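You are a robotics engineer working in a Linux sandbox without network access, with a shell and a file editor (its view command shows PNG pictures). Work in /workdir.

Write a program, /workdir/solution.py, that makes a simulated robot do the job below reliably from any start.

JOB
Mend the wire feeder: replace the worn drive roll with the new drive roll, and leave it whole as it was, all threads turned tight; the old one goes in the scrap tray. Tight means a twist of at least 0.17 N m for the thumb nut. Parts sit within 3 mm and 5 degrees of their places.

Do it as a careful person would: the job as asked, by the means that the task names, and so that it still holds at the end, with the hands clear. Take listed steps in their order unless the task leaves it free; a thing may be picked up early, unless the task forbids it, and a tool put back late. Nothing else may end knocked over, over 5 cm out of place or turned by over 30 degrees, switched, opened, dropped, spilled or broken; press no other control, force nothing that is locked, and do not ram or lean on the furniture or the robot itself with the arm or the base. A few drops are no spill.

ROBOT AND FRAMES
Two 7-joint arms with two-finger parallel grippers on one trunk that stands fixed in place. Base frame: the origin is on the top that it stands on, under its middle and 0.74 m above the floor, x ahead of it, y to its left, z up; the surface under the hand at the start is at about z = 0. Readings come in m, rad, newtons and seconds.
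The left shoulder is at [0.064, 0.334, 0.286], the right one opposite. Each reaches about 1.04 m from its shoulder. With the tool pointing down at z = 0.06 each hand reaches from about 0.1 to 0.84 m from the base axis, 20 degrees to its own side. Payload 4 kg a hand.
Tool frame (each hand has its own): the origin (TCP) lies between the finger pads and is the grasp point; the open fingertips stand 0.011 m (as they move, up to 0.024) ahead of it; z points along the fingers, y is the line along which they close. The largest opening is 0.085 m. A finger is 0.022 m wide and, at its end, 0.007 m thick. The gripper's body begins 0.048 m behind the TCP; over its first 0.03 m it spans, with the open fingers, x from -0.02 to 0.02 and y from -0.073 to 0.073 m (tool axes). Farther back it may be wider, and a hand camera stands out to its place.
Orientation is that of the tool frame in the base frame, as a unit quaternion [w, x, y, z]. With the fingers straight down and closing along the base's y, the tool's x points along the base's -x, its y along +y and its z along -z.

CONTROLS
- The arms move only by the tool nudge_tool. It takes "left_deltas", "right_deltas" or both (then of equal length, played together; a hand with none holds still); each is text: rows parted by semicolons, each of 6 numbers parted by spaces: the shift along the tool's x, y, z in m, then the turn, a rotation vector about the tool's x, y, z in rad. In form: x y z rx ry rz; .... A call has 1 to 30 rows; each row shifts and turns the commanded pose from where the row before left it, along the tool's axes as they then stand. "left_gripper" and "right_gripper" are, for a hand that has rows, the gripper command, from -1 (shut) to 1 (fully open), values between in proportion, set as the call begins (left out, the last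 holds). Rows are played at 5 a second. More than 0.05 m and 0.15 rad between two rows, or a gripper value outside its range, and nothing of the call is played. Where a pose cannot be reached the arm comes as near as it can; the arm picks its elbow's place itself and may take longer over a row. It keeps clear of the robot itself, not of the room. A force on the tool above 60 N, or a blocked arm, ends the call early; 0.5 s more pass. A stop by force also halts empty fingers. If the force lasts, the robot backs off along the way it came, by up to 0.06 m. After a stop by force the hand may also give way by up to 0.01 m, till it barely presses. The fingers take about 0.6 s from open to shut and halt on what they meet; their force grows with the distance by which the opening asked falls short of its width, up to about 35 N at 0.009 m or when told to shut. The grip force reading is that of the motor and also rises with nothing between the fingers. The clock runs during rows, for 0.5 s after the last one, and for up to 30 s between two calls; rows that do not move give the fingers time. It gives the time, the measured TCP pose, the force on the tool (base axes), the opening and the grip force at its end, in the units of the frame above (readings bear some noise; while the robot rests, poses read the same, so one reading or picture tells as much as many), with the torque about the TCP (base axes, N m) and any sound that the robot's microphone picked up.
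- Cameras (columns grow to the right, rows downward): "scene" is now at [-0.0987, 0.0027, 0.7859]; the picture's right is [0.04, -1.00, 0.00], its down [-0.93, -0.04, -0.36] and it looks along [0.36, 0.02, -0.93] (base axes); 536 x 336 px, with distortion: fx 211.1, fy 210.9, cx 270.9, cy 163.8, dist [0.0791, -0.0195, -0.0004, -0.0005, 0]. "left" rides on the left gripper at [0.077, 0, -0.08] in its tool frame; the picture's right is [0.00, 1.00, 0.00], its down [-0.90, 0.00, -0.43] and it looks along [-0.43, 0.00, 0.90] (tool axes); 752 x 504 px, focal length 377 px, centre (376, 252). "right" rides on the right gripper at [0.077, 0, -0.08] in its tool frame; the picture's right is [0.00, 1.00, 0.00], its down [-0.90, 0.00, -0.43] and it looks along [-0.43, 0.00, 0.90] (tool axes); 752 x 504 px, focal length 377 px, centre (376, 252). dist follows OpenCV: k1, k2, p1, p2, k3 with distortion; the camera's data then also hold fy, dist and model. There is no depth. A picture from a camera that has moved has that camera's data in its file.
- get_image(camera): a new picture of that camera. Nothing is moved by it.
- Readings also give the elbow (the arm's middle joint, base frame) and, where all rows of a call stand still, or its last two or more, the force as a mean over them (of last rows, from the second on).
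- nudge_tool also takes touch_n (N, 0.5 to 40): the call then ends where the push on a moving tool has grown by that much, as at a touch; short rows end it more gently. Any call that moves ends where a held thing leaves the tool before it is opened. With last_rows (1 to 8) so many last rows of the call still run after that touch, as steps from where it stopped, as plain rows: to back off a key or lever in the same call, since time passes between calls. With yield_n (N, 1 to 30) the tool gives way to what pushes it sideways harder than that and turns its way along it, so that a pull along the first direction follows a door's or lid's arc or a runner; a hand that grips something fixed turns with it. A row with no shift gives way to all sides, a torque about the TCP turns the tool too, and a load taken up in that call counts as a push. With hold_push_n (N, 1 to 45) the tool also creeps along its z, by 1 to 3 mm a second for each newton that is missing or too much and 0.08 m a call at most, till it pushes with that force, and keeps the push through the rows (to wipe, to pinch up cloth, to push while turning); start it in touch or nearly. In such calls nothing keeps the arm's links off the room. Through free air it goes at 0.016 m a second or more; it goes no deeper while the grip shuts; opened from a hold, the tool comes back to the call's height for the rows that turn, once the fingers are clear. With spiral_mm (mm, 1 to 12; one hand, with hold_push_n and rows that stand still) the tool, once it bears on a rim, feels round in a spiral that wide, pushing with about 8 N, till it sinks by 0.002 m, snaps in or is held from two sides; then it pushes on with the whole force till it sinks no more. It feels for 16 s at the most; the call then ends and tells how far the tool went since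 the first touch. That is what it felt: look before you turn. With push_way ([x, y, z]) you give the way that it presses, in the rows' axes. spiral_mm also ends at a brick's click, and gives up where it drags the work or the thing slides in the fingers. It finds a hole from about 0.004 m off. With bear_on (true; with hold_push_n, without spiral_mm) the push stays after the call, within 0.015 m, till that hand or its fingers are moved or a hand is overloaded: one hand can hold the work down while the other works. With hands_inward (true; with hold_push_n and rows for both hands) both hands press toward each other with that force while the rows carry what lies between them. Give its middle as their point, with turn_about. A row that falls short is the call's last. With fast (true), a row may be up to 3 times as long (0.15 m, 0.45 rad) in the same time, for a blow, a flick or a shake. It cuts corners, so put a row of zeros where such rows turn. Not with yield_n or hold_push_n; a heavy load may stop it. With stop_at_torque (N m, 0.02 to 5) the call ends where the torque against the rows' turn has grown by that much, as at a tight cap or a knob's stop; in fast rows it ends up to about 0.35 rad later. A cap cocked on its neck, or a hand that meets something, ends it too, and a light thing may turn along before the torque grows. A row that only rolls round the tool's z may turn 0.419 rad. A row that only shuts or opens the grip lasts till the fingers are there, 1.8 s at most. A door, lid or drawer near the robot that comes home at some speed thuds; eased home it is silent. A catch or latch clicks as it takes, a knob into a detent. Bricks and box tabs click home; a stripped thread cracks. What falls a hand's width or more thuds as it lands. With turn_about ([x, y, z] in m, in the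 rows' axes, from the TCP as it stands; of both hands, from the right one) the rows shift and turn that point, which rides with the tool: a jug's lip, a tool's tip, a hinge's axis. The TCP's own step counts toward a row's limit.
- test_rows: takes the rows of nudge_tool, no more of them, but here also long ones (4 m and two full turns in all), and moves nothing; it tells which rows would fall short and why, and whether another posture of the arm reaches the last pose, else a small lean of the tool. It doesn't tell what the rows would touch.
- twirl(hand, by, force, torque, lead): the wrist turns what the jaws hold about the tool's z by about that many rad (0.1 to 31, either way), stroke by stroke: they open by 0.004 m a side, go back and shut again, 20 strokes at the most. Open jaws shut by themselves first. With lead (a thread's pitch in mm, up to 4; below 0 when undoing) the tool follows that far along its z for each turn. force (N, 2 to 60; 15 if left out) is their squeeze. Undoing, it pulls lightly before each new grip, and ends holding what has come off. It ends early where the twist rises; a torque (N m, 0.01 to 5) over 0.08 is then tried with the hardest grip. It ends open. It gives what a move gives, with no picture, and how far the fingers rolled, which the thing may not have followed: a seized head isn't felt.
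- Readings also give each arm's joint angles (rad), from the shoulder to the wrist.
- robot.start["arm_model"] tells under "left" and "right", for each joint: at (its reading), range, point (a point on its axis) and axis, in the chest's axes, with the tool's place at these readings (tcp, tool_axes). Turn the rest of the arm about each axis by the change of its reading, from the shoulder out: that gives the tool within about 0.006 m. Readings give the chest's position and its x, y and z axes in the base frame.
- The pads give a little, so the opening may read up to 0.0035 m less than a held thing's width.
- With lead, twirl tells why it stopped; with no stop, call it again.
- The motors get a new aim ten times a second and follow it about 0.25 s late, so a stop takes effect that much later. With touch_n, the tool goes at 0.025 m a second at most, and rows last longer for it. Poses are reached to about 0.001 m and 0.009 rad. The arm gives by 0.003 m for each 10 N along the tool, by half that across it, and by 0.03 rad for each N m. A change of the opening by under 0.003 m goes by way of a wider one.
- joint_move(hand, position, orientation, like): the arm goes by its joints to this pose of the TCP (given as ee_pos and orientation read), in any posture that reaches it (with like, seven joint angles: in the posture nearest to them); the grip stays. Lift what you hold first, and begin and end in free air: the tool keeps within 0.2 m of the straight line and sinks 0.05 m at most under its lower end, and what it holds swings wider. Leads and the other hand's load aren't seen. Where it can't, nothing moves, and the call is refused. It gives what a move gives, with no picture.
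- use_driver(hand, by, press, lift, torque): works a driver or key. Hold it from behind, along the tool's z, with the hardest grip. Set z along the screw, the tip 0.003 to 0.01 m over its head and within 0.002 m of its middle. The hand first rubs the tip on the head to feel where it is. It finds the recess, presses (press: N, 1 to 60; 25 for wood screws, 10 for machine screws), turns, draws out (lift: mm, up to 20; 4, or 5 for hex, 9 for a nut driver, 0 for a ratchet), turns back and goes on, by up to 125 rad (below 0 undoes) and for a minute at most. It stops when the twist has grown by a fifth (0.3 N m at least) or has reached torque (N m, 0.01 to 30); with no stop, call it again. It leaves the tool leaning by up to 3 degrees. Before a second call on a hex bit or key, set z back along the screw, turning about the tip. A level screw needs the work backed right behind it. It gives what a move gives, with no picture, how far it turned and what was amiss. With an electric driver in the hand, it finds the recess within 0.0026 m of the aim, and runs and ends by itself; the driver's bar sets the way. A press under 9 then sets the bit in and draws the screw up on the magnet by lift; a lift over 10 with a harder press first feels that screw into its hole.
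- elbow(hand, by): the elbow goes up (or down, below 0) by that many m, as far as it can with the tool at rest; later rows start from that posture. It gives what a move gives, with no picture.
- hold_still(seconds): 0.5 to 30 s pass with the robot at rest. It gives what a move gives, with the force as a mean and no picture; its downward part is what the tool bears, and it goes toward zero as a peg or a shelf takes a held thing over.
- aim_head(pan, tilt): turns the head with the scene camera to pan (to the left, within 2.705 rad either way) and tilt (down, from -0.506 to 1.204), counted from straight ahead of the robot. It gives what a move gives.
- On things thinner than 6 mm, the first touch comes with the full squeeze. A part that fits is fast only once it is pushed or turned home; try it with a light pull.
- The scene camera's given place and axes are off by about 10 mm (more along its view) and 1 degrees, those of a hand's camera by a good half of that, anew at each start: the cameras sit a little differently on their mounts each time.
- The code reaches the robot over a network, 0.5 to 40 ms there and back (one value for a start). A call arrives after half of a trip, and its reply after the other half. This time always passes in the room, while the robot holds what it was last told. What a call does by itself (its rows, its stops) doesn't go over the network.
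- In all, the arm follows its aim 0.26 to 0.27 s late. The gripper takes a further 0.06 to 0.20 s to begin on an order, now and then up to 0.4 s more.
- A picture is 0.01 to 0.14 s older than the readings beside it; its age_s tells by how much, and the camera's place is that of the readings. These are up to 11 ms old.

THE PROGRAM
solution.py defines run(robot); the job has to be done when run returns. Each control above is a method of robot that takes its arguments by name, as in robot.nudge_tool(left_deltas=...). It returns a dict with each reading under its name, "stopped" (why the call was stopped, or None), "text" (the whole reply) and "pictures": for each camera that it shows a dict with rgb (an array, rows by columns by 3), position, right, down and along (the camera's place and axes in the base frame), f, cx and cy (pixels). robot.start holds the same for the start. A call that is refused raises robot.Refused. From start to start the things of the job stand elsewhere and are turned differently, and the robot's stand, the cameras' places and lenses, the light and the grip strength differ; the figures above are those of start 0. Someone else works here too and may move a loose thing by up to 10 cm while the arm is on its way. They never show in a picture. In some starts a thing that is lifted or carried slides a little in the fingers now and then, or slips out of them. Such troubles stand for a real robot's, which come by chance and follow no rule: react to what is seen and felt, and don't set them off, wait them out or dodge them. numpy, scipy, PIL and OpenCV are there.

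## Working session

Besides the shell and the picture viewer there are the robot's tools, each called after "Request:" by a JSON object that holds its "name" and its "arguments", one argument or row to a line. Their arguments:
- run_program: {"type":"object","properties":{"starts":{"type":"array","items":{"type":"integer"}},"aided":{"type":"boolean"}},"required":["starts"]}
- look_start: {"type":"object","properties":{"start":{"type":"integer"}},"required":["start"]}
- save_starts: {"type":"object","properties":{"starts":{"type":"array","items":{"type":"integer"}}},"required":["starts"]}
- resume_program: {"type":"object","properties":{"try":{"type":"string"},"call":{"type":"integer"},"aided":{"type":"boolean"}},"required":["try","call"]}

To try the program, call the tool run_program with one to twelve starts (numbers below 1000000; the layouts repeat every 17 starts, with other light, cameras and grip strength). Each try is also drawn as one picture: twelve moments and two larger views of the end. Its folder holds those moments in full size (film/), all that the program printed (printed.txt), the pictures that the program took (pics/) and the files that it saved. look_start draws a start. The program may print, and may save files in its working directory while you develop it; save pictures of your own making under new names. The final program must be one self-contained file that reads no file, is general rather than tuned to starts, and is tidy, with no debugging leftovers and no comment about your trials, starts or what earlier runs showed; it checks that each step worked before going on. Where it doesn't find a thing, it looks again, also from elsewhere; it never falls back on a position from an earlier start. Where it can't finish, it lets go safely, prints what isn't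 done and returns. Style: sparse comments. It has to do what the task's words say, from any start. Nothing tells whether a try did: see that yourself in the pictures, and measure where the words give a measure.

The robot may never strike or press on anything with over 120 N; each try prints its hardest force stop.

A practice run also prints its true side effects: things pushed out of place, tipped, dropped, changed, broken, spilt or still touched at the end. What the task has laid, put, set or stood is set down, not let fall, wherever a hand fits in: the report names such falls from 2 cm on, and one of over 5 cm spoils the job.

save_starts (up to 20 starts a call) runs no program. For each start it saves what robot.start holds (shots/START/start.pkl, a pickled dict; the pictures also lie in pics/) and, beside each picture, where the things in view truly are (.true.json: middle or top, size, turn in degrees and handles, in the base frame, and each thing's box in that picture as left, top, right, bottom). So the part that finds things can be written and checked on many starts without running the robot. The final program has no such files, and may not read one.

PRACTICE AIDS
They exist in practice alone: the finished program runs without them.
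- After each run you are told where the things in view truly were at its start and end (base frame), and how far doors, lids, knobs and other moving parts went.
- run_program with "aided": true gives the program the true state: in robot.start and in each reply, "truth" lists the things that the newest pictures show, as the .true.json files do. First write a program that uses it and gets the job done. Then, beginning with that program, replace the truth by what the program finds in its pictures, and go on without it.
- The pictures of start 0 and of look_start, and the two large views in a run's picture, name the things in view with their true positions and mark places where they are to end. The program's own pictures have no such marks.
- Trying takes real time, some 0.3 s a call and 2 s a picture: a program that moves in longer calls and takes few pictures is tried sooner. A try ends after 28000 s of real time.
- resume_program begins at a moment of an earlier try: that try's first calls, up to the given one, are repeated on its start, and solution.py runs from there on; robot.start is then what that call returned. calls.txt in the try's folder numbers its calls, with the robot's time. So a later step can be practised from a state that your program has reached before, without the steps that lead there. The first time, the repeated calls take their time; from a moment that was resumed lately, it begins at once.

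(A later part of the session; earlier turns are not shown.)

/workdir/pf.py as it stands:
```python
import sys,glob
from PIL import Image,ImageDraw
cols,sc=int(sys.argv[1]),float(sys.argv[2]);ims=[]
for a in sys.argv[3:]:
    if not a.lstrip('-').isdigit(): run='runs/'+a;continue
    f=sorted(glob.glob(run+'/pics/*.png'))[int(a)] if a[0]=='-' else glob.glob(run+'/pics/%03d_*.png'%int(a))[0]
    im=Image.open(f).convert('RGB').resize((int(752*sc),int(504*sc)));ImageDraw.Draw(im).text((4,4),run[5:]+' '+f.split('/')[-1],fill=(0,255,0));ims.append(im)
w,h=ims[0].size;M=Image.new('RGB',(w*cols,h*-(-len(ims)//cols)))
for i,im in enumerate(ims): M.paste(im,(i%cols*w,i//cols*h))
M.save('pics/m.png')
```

Request:
{"name": "run_program", "arguments": {
  "starts": [82,83,84,85,86,1001,2002,30003,40004,500005,600006,700007]
}}

```text
start 82: the program ran to its end; ended at 809 s after 372 calls; force stops 0; side effects: none; picture: runs/029_start82/film.png
truly, at the start (base frame, m): new drive roll middle [0.25, -0.044, 0.006], turned -100.0 degrees; bearing bridge middle [0.22, -0.2, 0.072], turned -90.0 degrees; thumb nut middle [0.22, -0.145, 0.085], turned -90.0 degrees; thumb nut middle [0.22, -0.255, 0.085], turned -90.0 degrees; worn drive roll middle [0.22, -0.2, 0.048], turned -90.0 degrees; scrap top [0.22, -0.46, 0.004], turned -87.0 degrees; leaflet middle [0.486, -0.068, 0.133], turned -108.0 degrees; scrap tray middle [0.22, -0.46, 0.015], turned -87.0 degrees
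truly, at the end (base frame, m): new drive roll middle [0.22, -0.2, 0.048], turned -80.0 degrees; spacer collar middle [0.22, -0.2, 0.06], turned -74.0 degrees; bearing bridge middle [0.22, -0.2, 0.071], turned -90.0 degrees; thumb nut middle [0.22, -0.145, 0.085], turned -50.0 degrees; thumb nut middle [0.22, -0.255, 0.085], turned -128.0 degrees; worn drive roll middle [0.221, -0.456, 0.01], turned -137.0 degrees; scrap top [0.22, -0.46, 0.004], turned -87.0 degrees; scrap tray middle [0.22, -0.46, 0.015], turned -87.0 degrees; leaflet middle [0.486, -0.068, 0.133], turned -108.0 degrees
The second thumb nut is tight: it bore at least 0.27 N m.
The first thumb nut is tight: it bore at least 0.26 N m.
The feeder is mended.

start 83: the program ran to its end; ended at 871 s after 409 calls; force stops 0; side effects: none; picture: runs/029_start83/film.png
truly, at the start (base frame, m): new drive roll middle [0.147, 0.12, 0.006], turned -39.0 degrees; bearing bridge middle [0.262, -0.092, 0.072], turned -45.0 degrees; thumb nut middle [0.223, -0.053, 0.085], turned -45.0 degrees; thumb nut middle [0.3, -0.131, 0.085], turned -45.0 degrees; worn drive roll middle [0.262, -0.092, 0.048], turned -45.0 degrees; scrap top [0.445, -0.276, 0.004], turned -42.0 degrees; leaflet middle [0.472, 0.062, 0.133], turned -36.0 degrees; scrap tray middle [0.445, -0.276, 0.015], turned -42.0 degrees
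truly, at the end (base frame, m): new drive roll middle [0.262, -0.092, 0.048], turned -99.0 degrees; spacer collar middle [0.262, -0.092, 0.06], turned -87.0 degrees; bearing bridge middle [0.262, -0.093, 0.071], turned -45.0 degrees; thumb nut middle [0.223, -0.053, 0.085], turned 162.0 degrees; thumb nut middle [0.3, -0.131, 0.085], turned 136.0 degrees; worn drive roll middle [0.432, -0.259, 0.01], turned -153.0 degrees; scrap top [0.446, -0.277, 0.004], turned -42.0 degrees; leaflet middle [0.472, 0.062, 0.133], turned -36.0 degrees; scrap tray middle [0.446, -0.277, 0.015], turned -42.0 degrees
The second thumb nut is tight: it bore at least 0.35 N m.
The first thumb nut is tight: it bore at least 0.37 N m.
The feeder is mended.

start 84: the program ran to its end; ended at 836 s after 388 calls; force stops 0; side effects: none; picture: runs/029_start84/film.png
truly, at the start (base frame, m): new drive roll middle [0.065, -0.134, 0.006], turned 123.0 degrees; bearing bridge middle [0.262, -0.163, 0.072], turned -45.0 degrees; thumb nut middle [0.223, -0.124, 0.085], turned -45.0 degrees; thumb nut middle [0.3, -0.202, 0.085], turned -45.0 degrees; worn drive roll middle [0.262, -0.163, 0.048], turned -45.0 degrees; scrap top [0.445, -0.347, 0.004], turned -42.0 degrees; leaflet middle [0.414, 0.01, 0.133], turned -51.0 degrees; scrap tray middle [0.445, -0.347, 0.015], turned -42.0 degrees
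truly, at the end (base frame, m): new drive roll middle [0.262, -0.163, 0.048], turned 88.0 degrees; spacer collar middle [0.262, -0.162, 0.06], turned -50.0 degrees; bearing bridge middle [0.262, -0.163, 0.071], turned -45.0 degrees; thumb nut middle [0.223, -0.124, 0.085], turned -58.0 degrees; thumb nut middle [0.3, -0.202, 0.085], turned -92.0 degrees; worn drive roll middle [0.429, -0.328, 0.01], turned 12.0 degrees; scrap top [0.445, -0.347, 0.004], turned -42.0 degrees; leaflet middle [0.414, 0.01, 0.133], turned -51.0 degrees; scrap tray middle [0.445, -0.347, 0.015], turned -42.0 degrees
The second thumb nut is tight: it bore at least 0.30 N m.
The first thumb nut is tight: it bore at least 0.29 N m.
The feeder is mended.

start 85: the program ran to its end; ended at 796 s after 371 calls; force stops 0; side effects: none; picture: runs/029_start85/film.png
truly, at the start (base frame, m): new drive roll middle [0.325, 0.197, 0.006], turned 49.0 degrees; bearing bridge middle [0.22, -0.15, 0.072], turned -90.0 degrees; thumb nut middle [0.22, -0.095, 0.085], turned -90.0 degrees; thumb nut middle [0.22, -0.205, 0.085], turned -90.0 degrees; worn drive roll middle [0.22, -0.15, 0.048], turned -90.0 degrees; scrap top [0.22, -0.41, 0.004], turned -87.0 degrees; leaflet middle [0.498, -0.108, 0.133], turned -101.0 degrees; scrap tray middle [0.22, -0.41, 0.015], turned -87.0 degrees
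truly, at the end (base frame, m): new drive roll middle [0.22, -0.15, 0.048], turned 40.0 degrees; spacer collar middle [0.22, -0.15, 0.06], turned -82.0 degrees; bearing bridge middle [0.22, -0.151, 0.071], turned -90.0 degrees; thumb nut middle [0.22, -0.095, 0.085], turned -57.0 degrees; thumb nut middle [0.22, -0.205, 0.085], turned -141.0 degrees; worn drive roll middle [0.223, -0.404, 0.01], turned -136.0 degrees; scrap top [0.22, -0.41, 0.004], turned -87.0 degrees; leaflet middle [0.498, -0.108, 0.133], turned -101.0 degrees; scrap tray middle [0.22, -0.41, 0.015], turned -87.0 degrees
The second thumb nut is tight: it bore at least 0.28 N m.
The first thumb nut is tight: it bore at least 0.25 N m.
The feeder is mended.

start 86: the program ran to its end; ended at 867 s after 411 calls; force stops 0; side effects: none; picture: runs/029_start86/film.png
truly, at the start (base frame, m): new drive roll middle [0.045, 0.154, 0.006], turned 94.0 degrees; spacer collar middle [0.262, -0.092, 0.06], turned -45.0 degrees; bearing bridge middle [0.262, -0.092, 0.072], turned -45.0 degrees; thumb nut middle [0.223, -0.053, 0.085], turned -45.0 degrees; thumb nut middle [0.3, -0.131, 0.085], turned -45.0 degrees; worn drive roll middle [0.262, -0.092, 0.048], turned -45.0 degrees; scrap top [0.445, -0.276, 0.004], turned -42.0 degrees; leaflet middle [0.5, 0.109, 0.133], turned -50.0 degrees; scrap tray middle [0.445, -0.276, 0.015], turned -42.0 degrees
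truly, at the end (base frame, m): new drive roll middle [0.261, -0.092, 0.048], turned -158.0 degrees; spacer collar middle [0.262, -0.092, 0.06], turned -53.0 degrees; bearing bridge middle [0.262, -0.091, 0.071], turned -45.0 degrees; thumb nut middle [0.223, -0.053, 0.085], turned -53.0 degrees; thumb nut middle [0.3, -0.131, 0.085], turned -99.0 degrees; worn drive roll middle [0.432, -0.257, 0.01], turned 18.0 degrees; scrap top [0.445, -0.276, 0.004], turned -42.0 degrees; leaflet middle [0.5, 0.109, 0.133], turned -50.0 degrees; scrap tray middle [0.445, -0.276, 0.015], turned -42.0 degrees
The second thumb nut is tight: it bore at least 0.23 N m.
The first thumb nut is tight: it bore at least 0.24 N m.
The feeder is mended.

start 1001: the program ran to its end; ended at 898 s after 425 calls; force stops 0; side effects: none; picture: runs/029_start1001/film.png
truly, at the start (base frame, m): new drive roll middle [0.147, 0.12, 0.006], turned -39.0 degrees; spacer collar middle [0.262, -0.092, 0.06], turned -45.0 degrees; bearing bridge middle [0.262, -0.092, 0.072], turned -45.0 degrees; thumb nut middle [0.223, -0.053, 0.085], turned -45.0 degrees; thumb nut middle [0.3, -0.131, 0.085], turned -45.0 degrees; worn drive roll middle [0.262, -0.092, 0.048], turned -45.0 degrees; scrap top [0.445, -0.276, 0.004], turned -42.0 degrees; leaflet middle [0.472, 0.062, 0.133], turned -36.0 degrees; scrap tray middle [0.445, -0.276, 0.015], turned -42.0 degrees
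truly, at the end (base frame, m): new drive roll middle [0.261, -0.092, 0.048], turned -99.0 degrees; spacer collar middle [0.262, -0.092, 0.06], turned -55.0 degrees; bearing bridge middle [0.262, -0.092, 0.071], turned -45.0 degrees; thumb nut middle [0.223, -0.053, 0.085], turned 172.0 degrees; thumb nut middle [0.3, -0.131, 0.085], turned -119.0 degrees; worn drive roll middle [0.455, -0.265, 0.01], turned -28.0 degrees; scrap top [0.446, -0.276, 0.004], turned -42.0 degrees; leaflet middle [0.472, 0.062, 0.133], turned -36.0 degrees; scrap tray middle [0.446, -0.276, 0.015], turned -42.0 degrees
The second thumb nut is tight: it bore at least 0.27 N m.
The first thumb nut is tight: it bore at least 0.29 N m.
The feeder is mended.

start 2002: the program ran to its end; ended at 823 s after 377 calls; force stops 0; side effects: none; picture: runs/029_start2002/film.png
truly, at the start (base frame, m): new drive roll middle [0.23, 0.087, 0.006], turned -125.0 degrees; bearing bridge middle [0.262, -0.092, 0.072], turned -45.0 degrees; thumb nut middle [0.223, -0.053, 0.085], turned -45.0 degrees; thumb nut middle [0.3, -0.131, 0.085], turned -45.0 degrees; worn drive roll middle [0.262, -0.092, 0.048], turned -45.0 degrees; scrap top [0.445, -0.276, 0.004], turned -42.0 degrees; leaflet middle [0.523, 0.034, 0.133], turned -49.0 degrees; scrap tray middle [0.445, -0.276, 0.015], turned -42.0 degrees
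truly, at the end (base frame, m): new drive roll middle [0.261, -0.092, 0.048], turned 159.0 degrees; spacer collar middle [0.262, -0.092, 0.06], turned -56.0 degrees; bearing bridge middle [0.262, -0.092, 0.071], turned -45.0 degrees; thumb nut middle [0.223, -0.053, 0.085], turned 168.0 degrees; thumb nut middle [0.3, -0.131, 0.085], turned -116.0 degrees; worn drive roll middle [0.43, -0.257, 0.01], turned 18.0 degrees; scrap top [0.445, -0.276, 0.004], turned -42.0 degrees; leaflet middle [0.523, 0.034, 0.133], turned -49.0 degrees; scrap tray middle [0.445, -0.276, 0.015], turned -42.0 degrees
The second thumb nut is tight: it bore at least 0.33 N m.
The first thumb nut is tight: it bore at least 0.25 N m.
The feeder is mended.

start 30003: the program ran to its end; ended at 872 s after 414 calls; force stops 0; side effects: none; picture: runs/029_start30003/film.png
truly, at the start (base frame, m): new drive roll middle [0.147, 0.12, 0.006], turned -39.0 degrees; bearing bridge middle [0.262, -0.092, 0.072], turned -45.0 degrees; thumb nut middle [0.223, -0.053, 0.085], turned -45.0 degrees; thumb nut middle [0.3, -0.131, 0.085], turned -45.0 degrees; worn drive roll middle [0.262, -0.092, 0.048], turned -45.0 degrees; scrap top [0.445, -0.276, 0.004], turned -42.0 degrees; scrap tray middle [0.445, -0.276, 0.015], turned -42.0 degrees; leaflet middle [0.472, 0.062, 0.133], turned -36.0 degrees
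truly, at the end (base frame, m): new drive roll middle [0.261, -0.092, 0.048], turned -110.0 degrees; spacer collar middle [0.262, -0.092, 0.06], turned -60.0 degrees; bearing bridge middle [0.263, -0.092, 0.071], turned -45.0 degrees; thumb nut middle [0.223, -0.053, 0.085], turned 170.0 degrees; thumb nut middle [0.3, -0.131, 0.085], turned 135.0 degrees; worn drive roll middle [0.453, -0.264, 0.01], turned -63.0 degrees; scrap top [0.445, -0.276, 0.004], turned -42.0 degrees; leaflet middle [0.472, 0.062, 0.133], turned -36.0 degrees; scrap tray middle [0.445, -0.276, 0.015], turned -42.0 degrees
The second thumb nut is tight: it bore at least 0.29 N m.
The first thumb nut is tight: it bore at least 0.30 N m.
The feeder is mended.

start 40004: the program ran to its end; ended at 800 s after 363 calls; force stops 0; side effects: none; picture: runs/029_start40004/film.png
truly, at the start (base frame, m): new drive roll middle [0.456, 0.108, 0.006], turned -148.0 degrees; spacer collar middle [0.332, 0.163, 0.06], turned -135.0 degrees; bearing bridge middle [0.332, 0.163, 0.072], turned -135.0 degrees; thumb nut middle [0.371, 0.202, 0.085], turned -135.0 degrees; thumb nut middle [0.293, 0.124, 0.085], turned -135.0 degrees; worn drive roll middle [0.332, 0.163, 0.048], turned -135.0 degrees; scrap top [0.149, -0.021, 0.004], turned -132.0 degrees; leaflet middle [0.542, -0.043, 0.133], turned -139.0 degrees; scrap tray middle [0.149, -0.021, 0.015], turned -132.0 degrees
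truly, at the end (base frame, m): new drive roll middle [0.332, 0.163, 0.048], turned 167.0 degrees; spacer collar middle [0.332, 0.163, 0.06], turned -146.0 degrees; bearing bridge middle [0.332, 0.162, 0.071], turned -135.0 degrees; thumb nut middle [0.371, 0.202, 0.085], turned 178.0 degrees; thumb nut middle [0.293, 0.124, 0.085], turned 176.0 degrees; worn drive roll middle [0.153, -0.023, 0.01], turned -130.0 degrees; scrap top [0.149, -0.021, 0.004], turned -132.0 degrees; leaflet middle [0.542, -0.043, 0.133], turned -139.0 degrees; scrap tray middle [0.149, -0.021, 0.015], turned -132.0 degrees
The second thumb nut is tight: it bore at least 0.28 N m.
The first thumb nut is tight: it bore at least 0.31 N m.
The feeder is mended.

start 500005: the program ran to its end; ended at 885 s after 419 calls; force stops 0; side effects: none; picture: runs/029_start500005/film.png
truly, at the start (base frame, m): new drive roll middle [0.045, 0.154, 0.006], turned 94.0 degrees; bearing bridge middle [0.262, -0.092, 0.072], turned -45.0 degrees; thumb nut middle [0.223, -0.053, 0.085], turned -45.0 degrees; thumb nut middle [0.3, -0.131, 0.085], turned -45.0 degrees; worn drive roll middle [0.262, -0.092, 0.048], turned -45.0 degrees; scrap top [0.445, -0.276, 0.004], turned -42.0 degrees; leaflet middle [0.5, 0.109, 0.133], turned -50.0 degrees; scrap tray middle [0.445, -0.276, 0.015], turned -42.0 degrees
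truly, at the end (base frame, m): new drive roll middle [0.261, -0.092, 0.048], turned 161.0 degrees; spacer collar middle [0.262, -0.092, 0.06], turned -55.0 degrees; bearing bridge middle [0.262, -0.092, 0.071], turned -45.0 degrees; thumb nut middle [0.223, -0.053, 0.085], turned 171.0 degrees; thumb nut middle [0.3, -0.131, 0.085], turned -103.0 degrees; worn drive roll middle [0.425, -0.257, 0.01], turned 17.0 degrees; scrap top [0.445, -0.276, 0.004], turned -42.0 degrees; leaflet middle [0.5, 0.109, 0.133], turned -50.0 degrees; scrap tray middle [0.445, -0.276, 0.015], turned -42.0 degrees
The second thumb nut is tight: it bore at least 0.26 N m.
The first thumb nut is tight: it bore at least 0.28 N m.
The feeder is mended.

start 600006: the program ran to its end; ended at 926 s after 423 calls; force stops 0; side effects: none; picture: runs/029_start600006/film.png
truly, at the start (base frame, m): new drive roll middle [0.019, 0.125, 0.006], turned 175.0 degrees; bearing bridge middle [0.262, -0.092, 0.072], turned -45.0 degrees; thumb nut middle [0.223, -0.053, 0.085], turned -45.0 degrees; thumb nut middle [0.3, -0.131, 0.085], turned -45.0 degrees; worn drive roll middle [0.262, -0.092, 0.048], turned -45.0 degrees; scrap top [0.445, -0.276, 0.004], turned -42.0 degrees; leaflet middle [0.5, 0.087, 0.133], turned -45.0 degrees; scrap tray middle [0.445, -0.276, 0.015], turned -42.0 degrees
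truly, at the end (base frame, m): new drive roll middle [0.262, -0.092, 0.048], turned 59.0 degrees; spacer collar middle [0.261, -0.092, 0.06], turned -54.0 degrees; bearing bridge middle [0.262, -0.092, 0.071], turned -45.0 degrees; thumb nut middle [0.223, -0.053, 0.085], turned 165.0 degrees; thumb nut middle [0.3, -0.131, 0.085], turned 138.0 degrees; worn drive roll middle [0.428, -0.257, 0.01], turned -109.0 degrees; scrap top [0.445, -0.276, 0.004], turned -42.0 degrees; leaflet middle [0.5, 0.087, 0.133], turned -45.0 degrees; scrap tray middle [0.445, -0.276, 0.015], turned -42.0 degrees
The second thumb nut is tight: it bore at least 0.28 N m.
The first thumb nut is tight: it bore at least 0.30 N m.
The feeder is mended.

start 700007: the program ran to its end; ended at 853 s after 390 calls; force stops 0; side effects: none; picture: runs/029_start700007/film.png
truly, at the start (base frame, m): new drive roll middle [0.147, 0.12, 0.006], turned -39.0 degrees; bearing bridge middle [0.262, -0.092, 0.072], turned -45.0 degrees; thumb nut middle [0.223, -0.053, 0.085], turned -45.0 degrees; thumb nut middle [0.3, -0.131, 0.085], turned -45.0 degrees; worn drive roll middle [0.262, -0.092, 0.048], turned -45.0 degrees; scrap top [0.445, -0.276, 0.004], turned -42.0 degrees; leaflet middle [0.472, 0.062, 0.133], turned -36.0 degrees; scrap tray middle [0.445, -0.276, 0.015], turned -42.0 degrees
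truly, at the end (base frame, m): new drive roll middle [0.262, -0.092, 0.048], turned -99.0 degrees; spacer collar middle [0.262, -0.092, 0.06], turned -56.0 degrees; bearing bridge middle [0.262, -0.093, 0.071], turned -45.0 degrees; thumb nut middle [0.223, -0.053, 0.085], turned 172.0 degrees; thumb nut middle [0.3, -0.131, 0.085], turned 139.0 degrees; worn drive roll middle [0.429, -0.258, 0.01], turned 16.0 degrees; scrap top [0.445, -0.276, 0.004], turned -42.0 degrees; leaflet middle [0.472, 0.062, 0.133], turned -36.0 degrees; scrap tray middle [0.445, -0.276, 0.015], turned -42.0 degrees
The second thumb nut is tight: it bore at least 0.28 N m.
The first thumb nut is tight: it bore at least 0.24 N m.
The feeder is mended.
```

```bash
cd /workdir; for r in 77 78; do ls runs/028_start$r/pics | grep png | tail -26 | sed 's/_left.png//' | tr '\n' ' '; echo; done
```

```text
249 252 255 259 266 269 272 275 278 285 289 293 296 300 308 311 315 318 322 379 382 386 390 393 458 461 
234 239 242 246 252 255 258 261 264 271 274 278 281 284 293 297 301 304 307 370 374 377 380 383 446 449 
```

```bash
cd /workdir && python3 pf.py 2 0.7 028_start77 285 028_start78 271 && cp pics/m.png pics/collars.png && python3 pf.py 6 0.42 $(for r in runs/028_* runs/029_*; do echo ${r#runs/} -1; done) && cp pics/m.png pics/ends.png; cmp solution.py final_028.py && cmp solution.py runs/029_start82/solution.py && echo same; grep -h -o "at least [0-9.]*" runs/02[89]_*/printed.txt | sort | sed -n '1p;$p'; grep -c slipped runs/02[89]_*/printed.txt | grep -v ':0'; grep -n '#' solution.py
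```

```text
same
at least 0.21
at least 0.37
runs/028_start76/printed.txt:1
runs/028_start80/printed.txt:3
runs/028_start81/printed.txt:1
30:# ---------------------------------------------------------------- geometry
235:# ---------------------------------------------------------------- shapes (mm)
237:# The feeder's frame: origin on the bench under the shaft, x along the bridge, y toward the idler.
262:# The leaflet's frame lies in the middle of its lower front edge; the sheet leans back along y.
332:# ---------------------------------------------------------------- vision
713:# ---------------------------------------------------------------- arm
968:            # About half of a small miss is joint friction, which the next move does not inherit.
1008:# ---------------------------------------------------------------- the bench
1105:# ---------------------------------------------------------------- moving about and looking
1315:# ---------------------------------------------------------------- picking and placing
1568:# ---------------------------------------------------------------- the job
```

View /workdir/pics/collars.png

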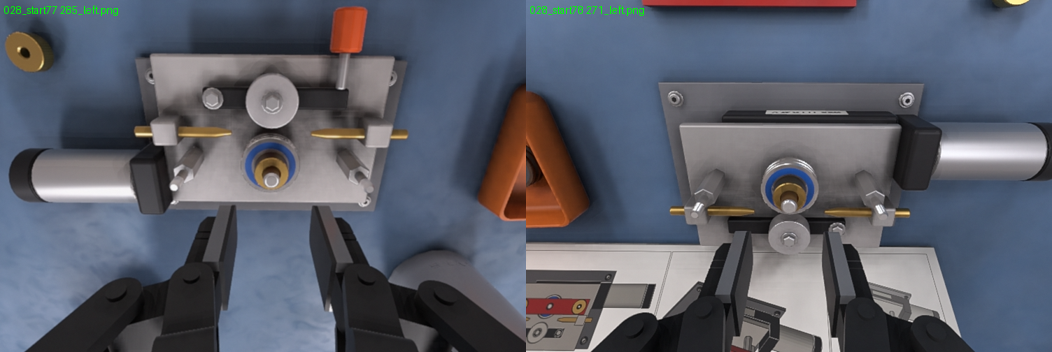

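View /workdir/pics/ends.png

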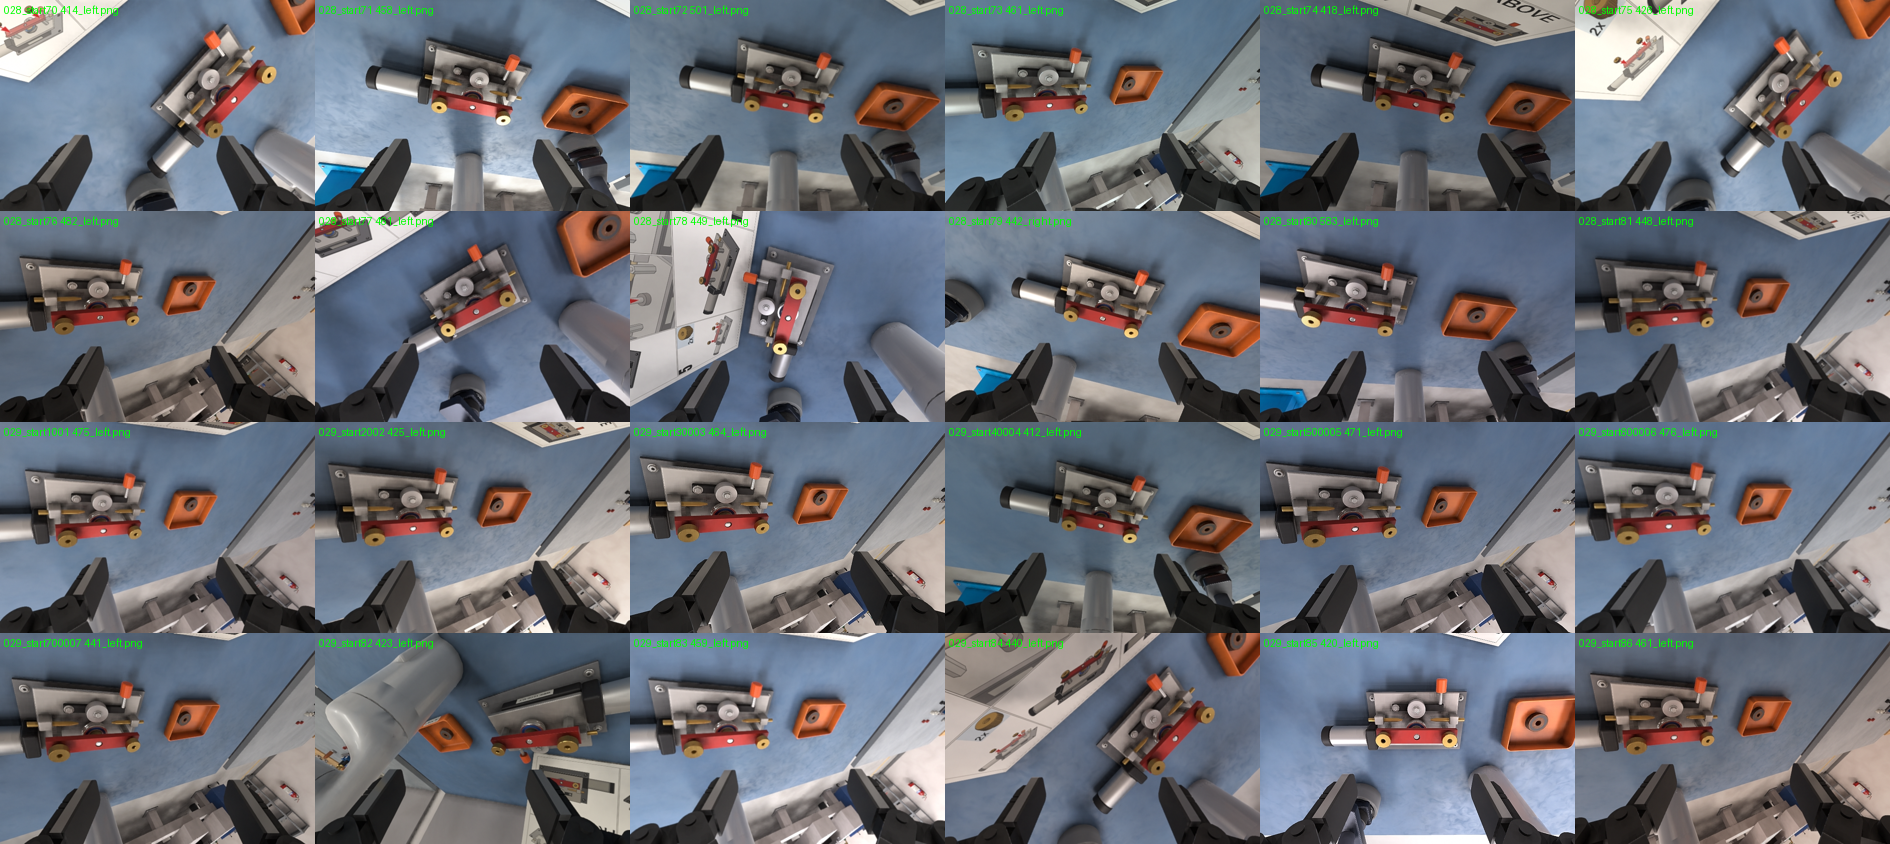

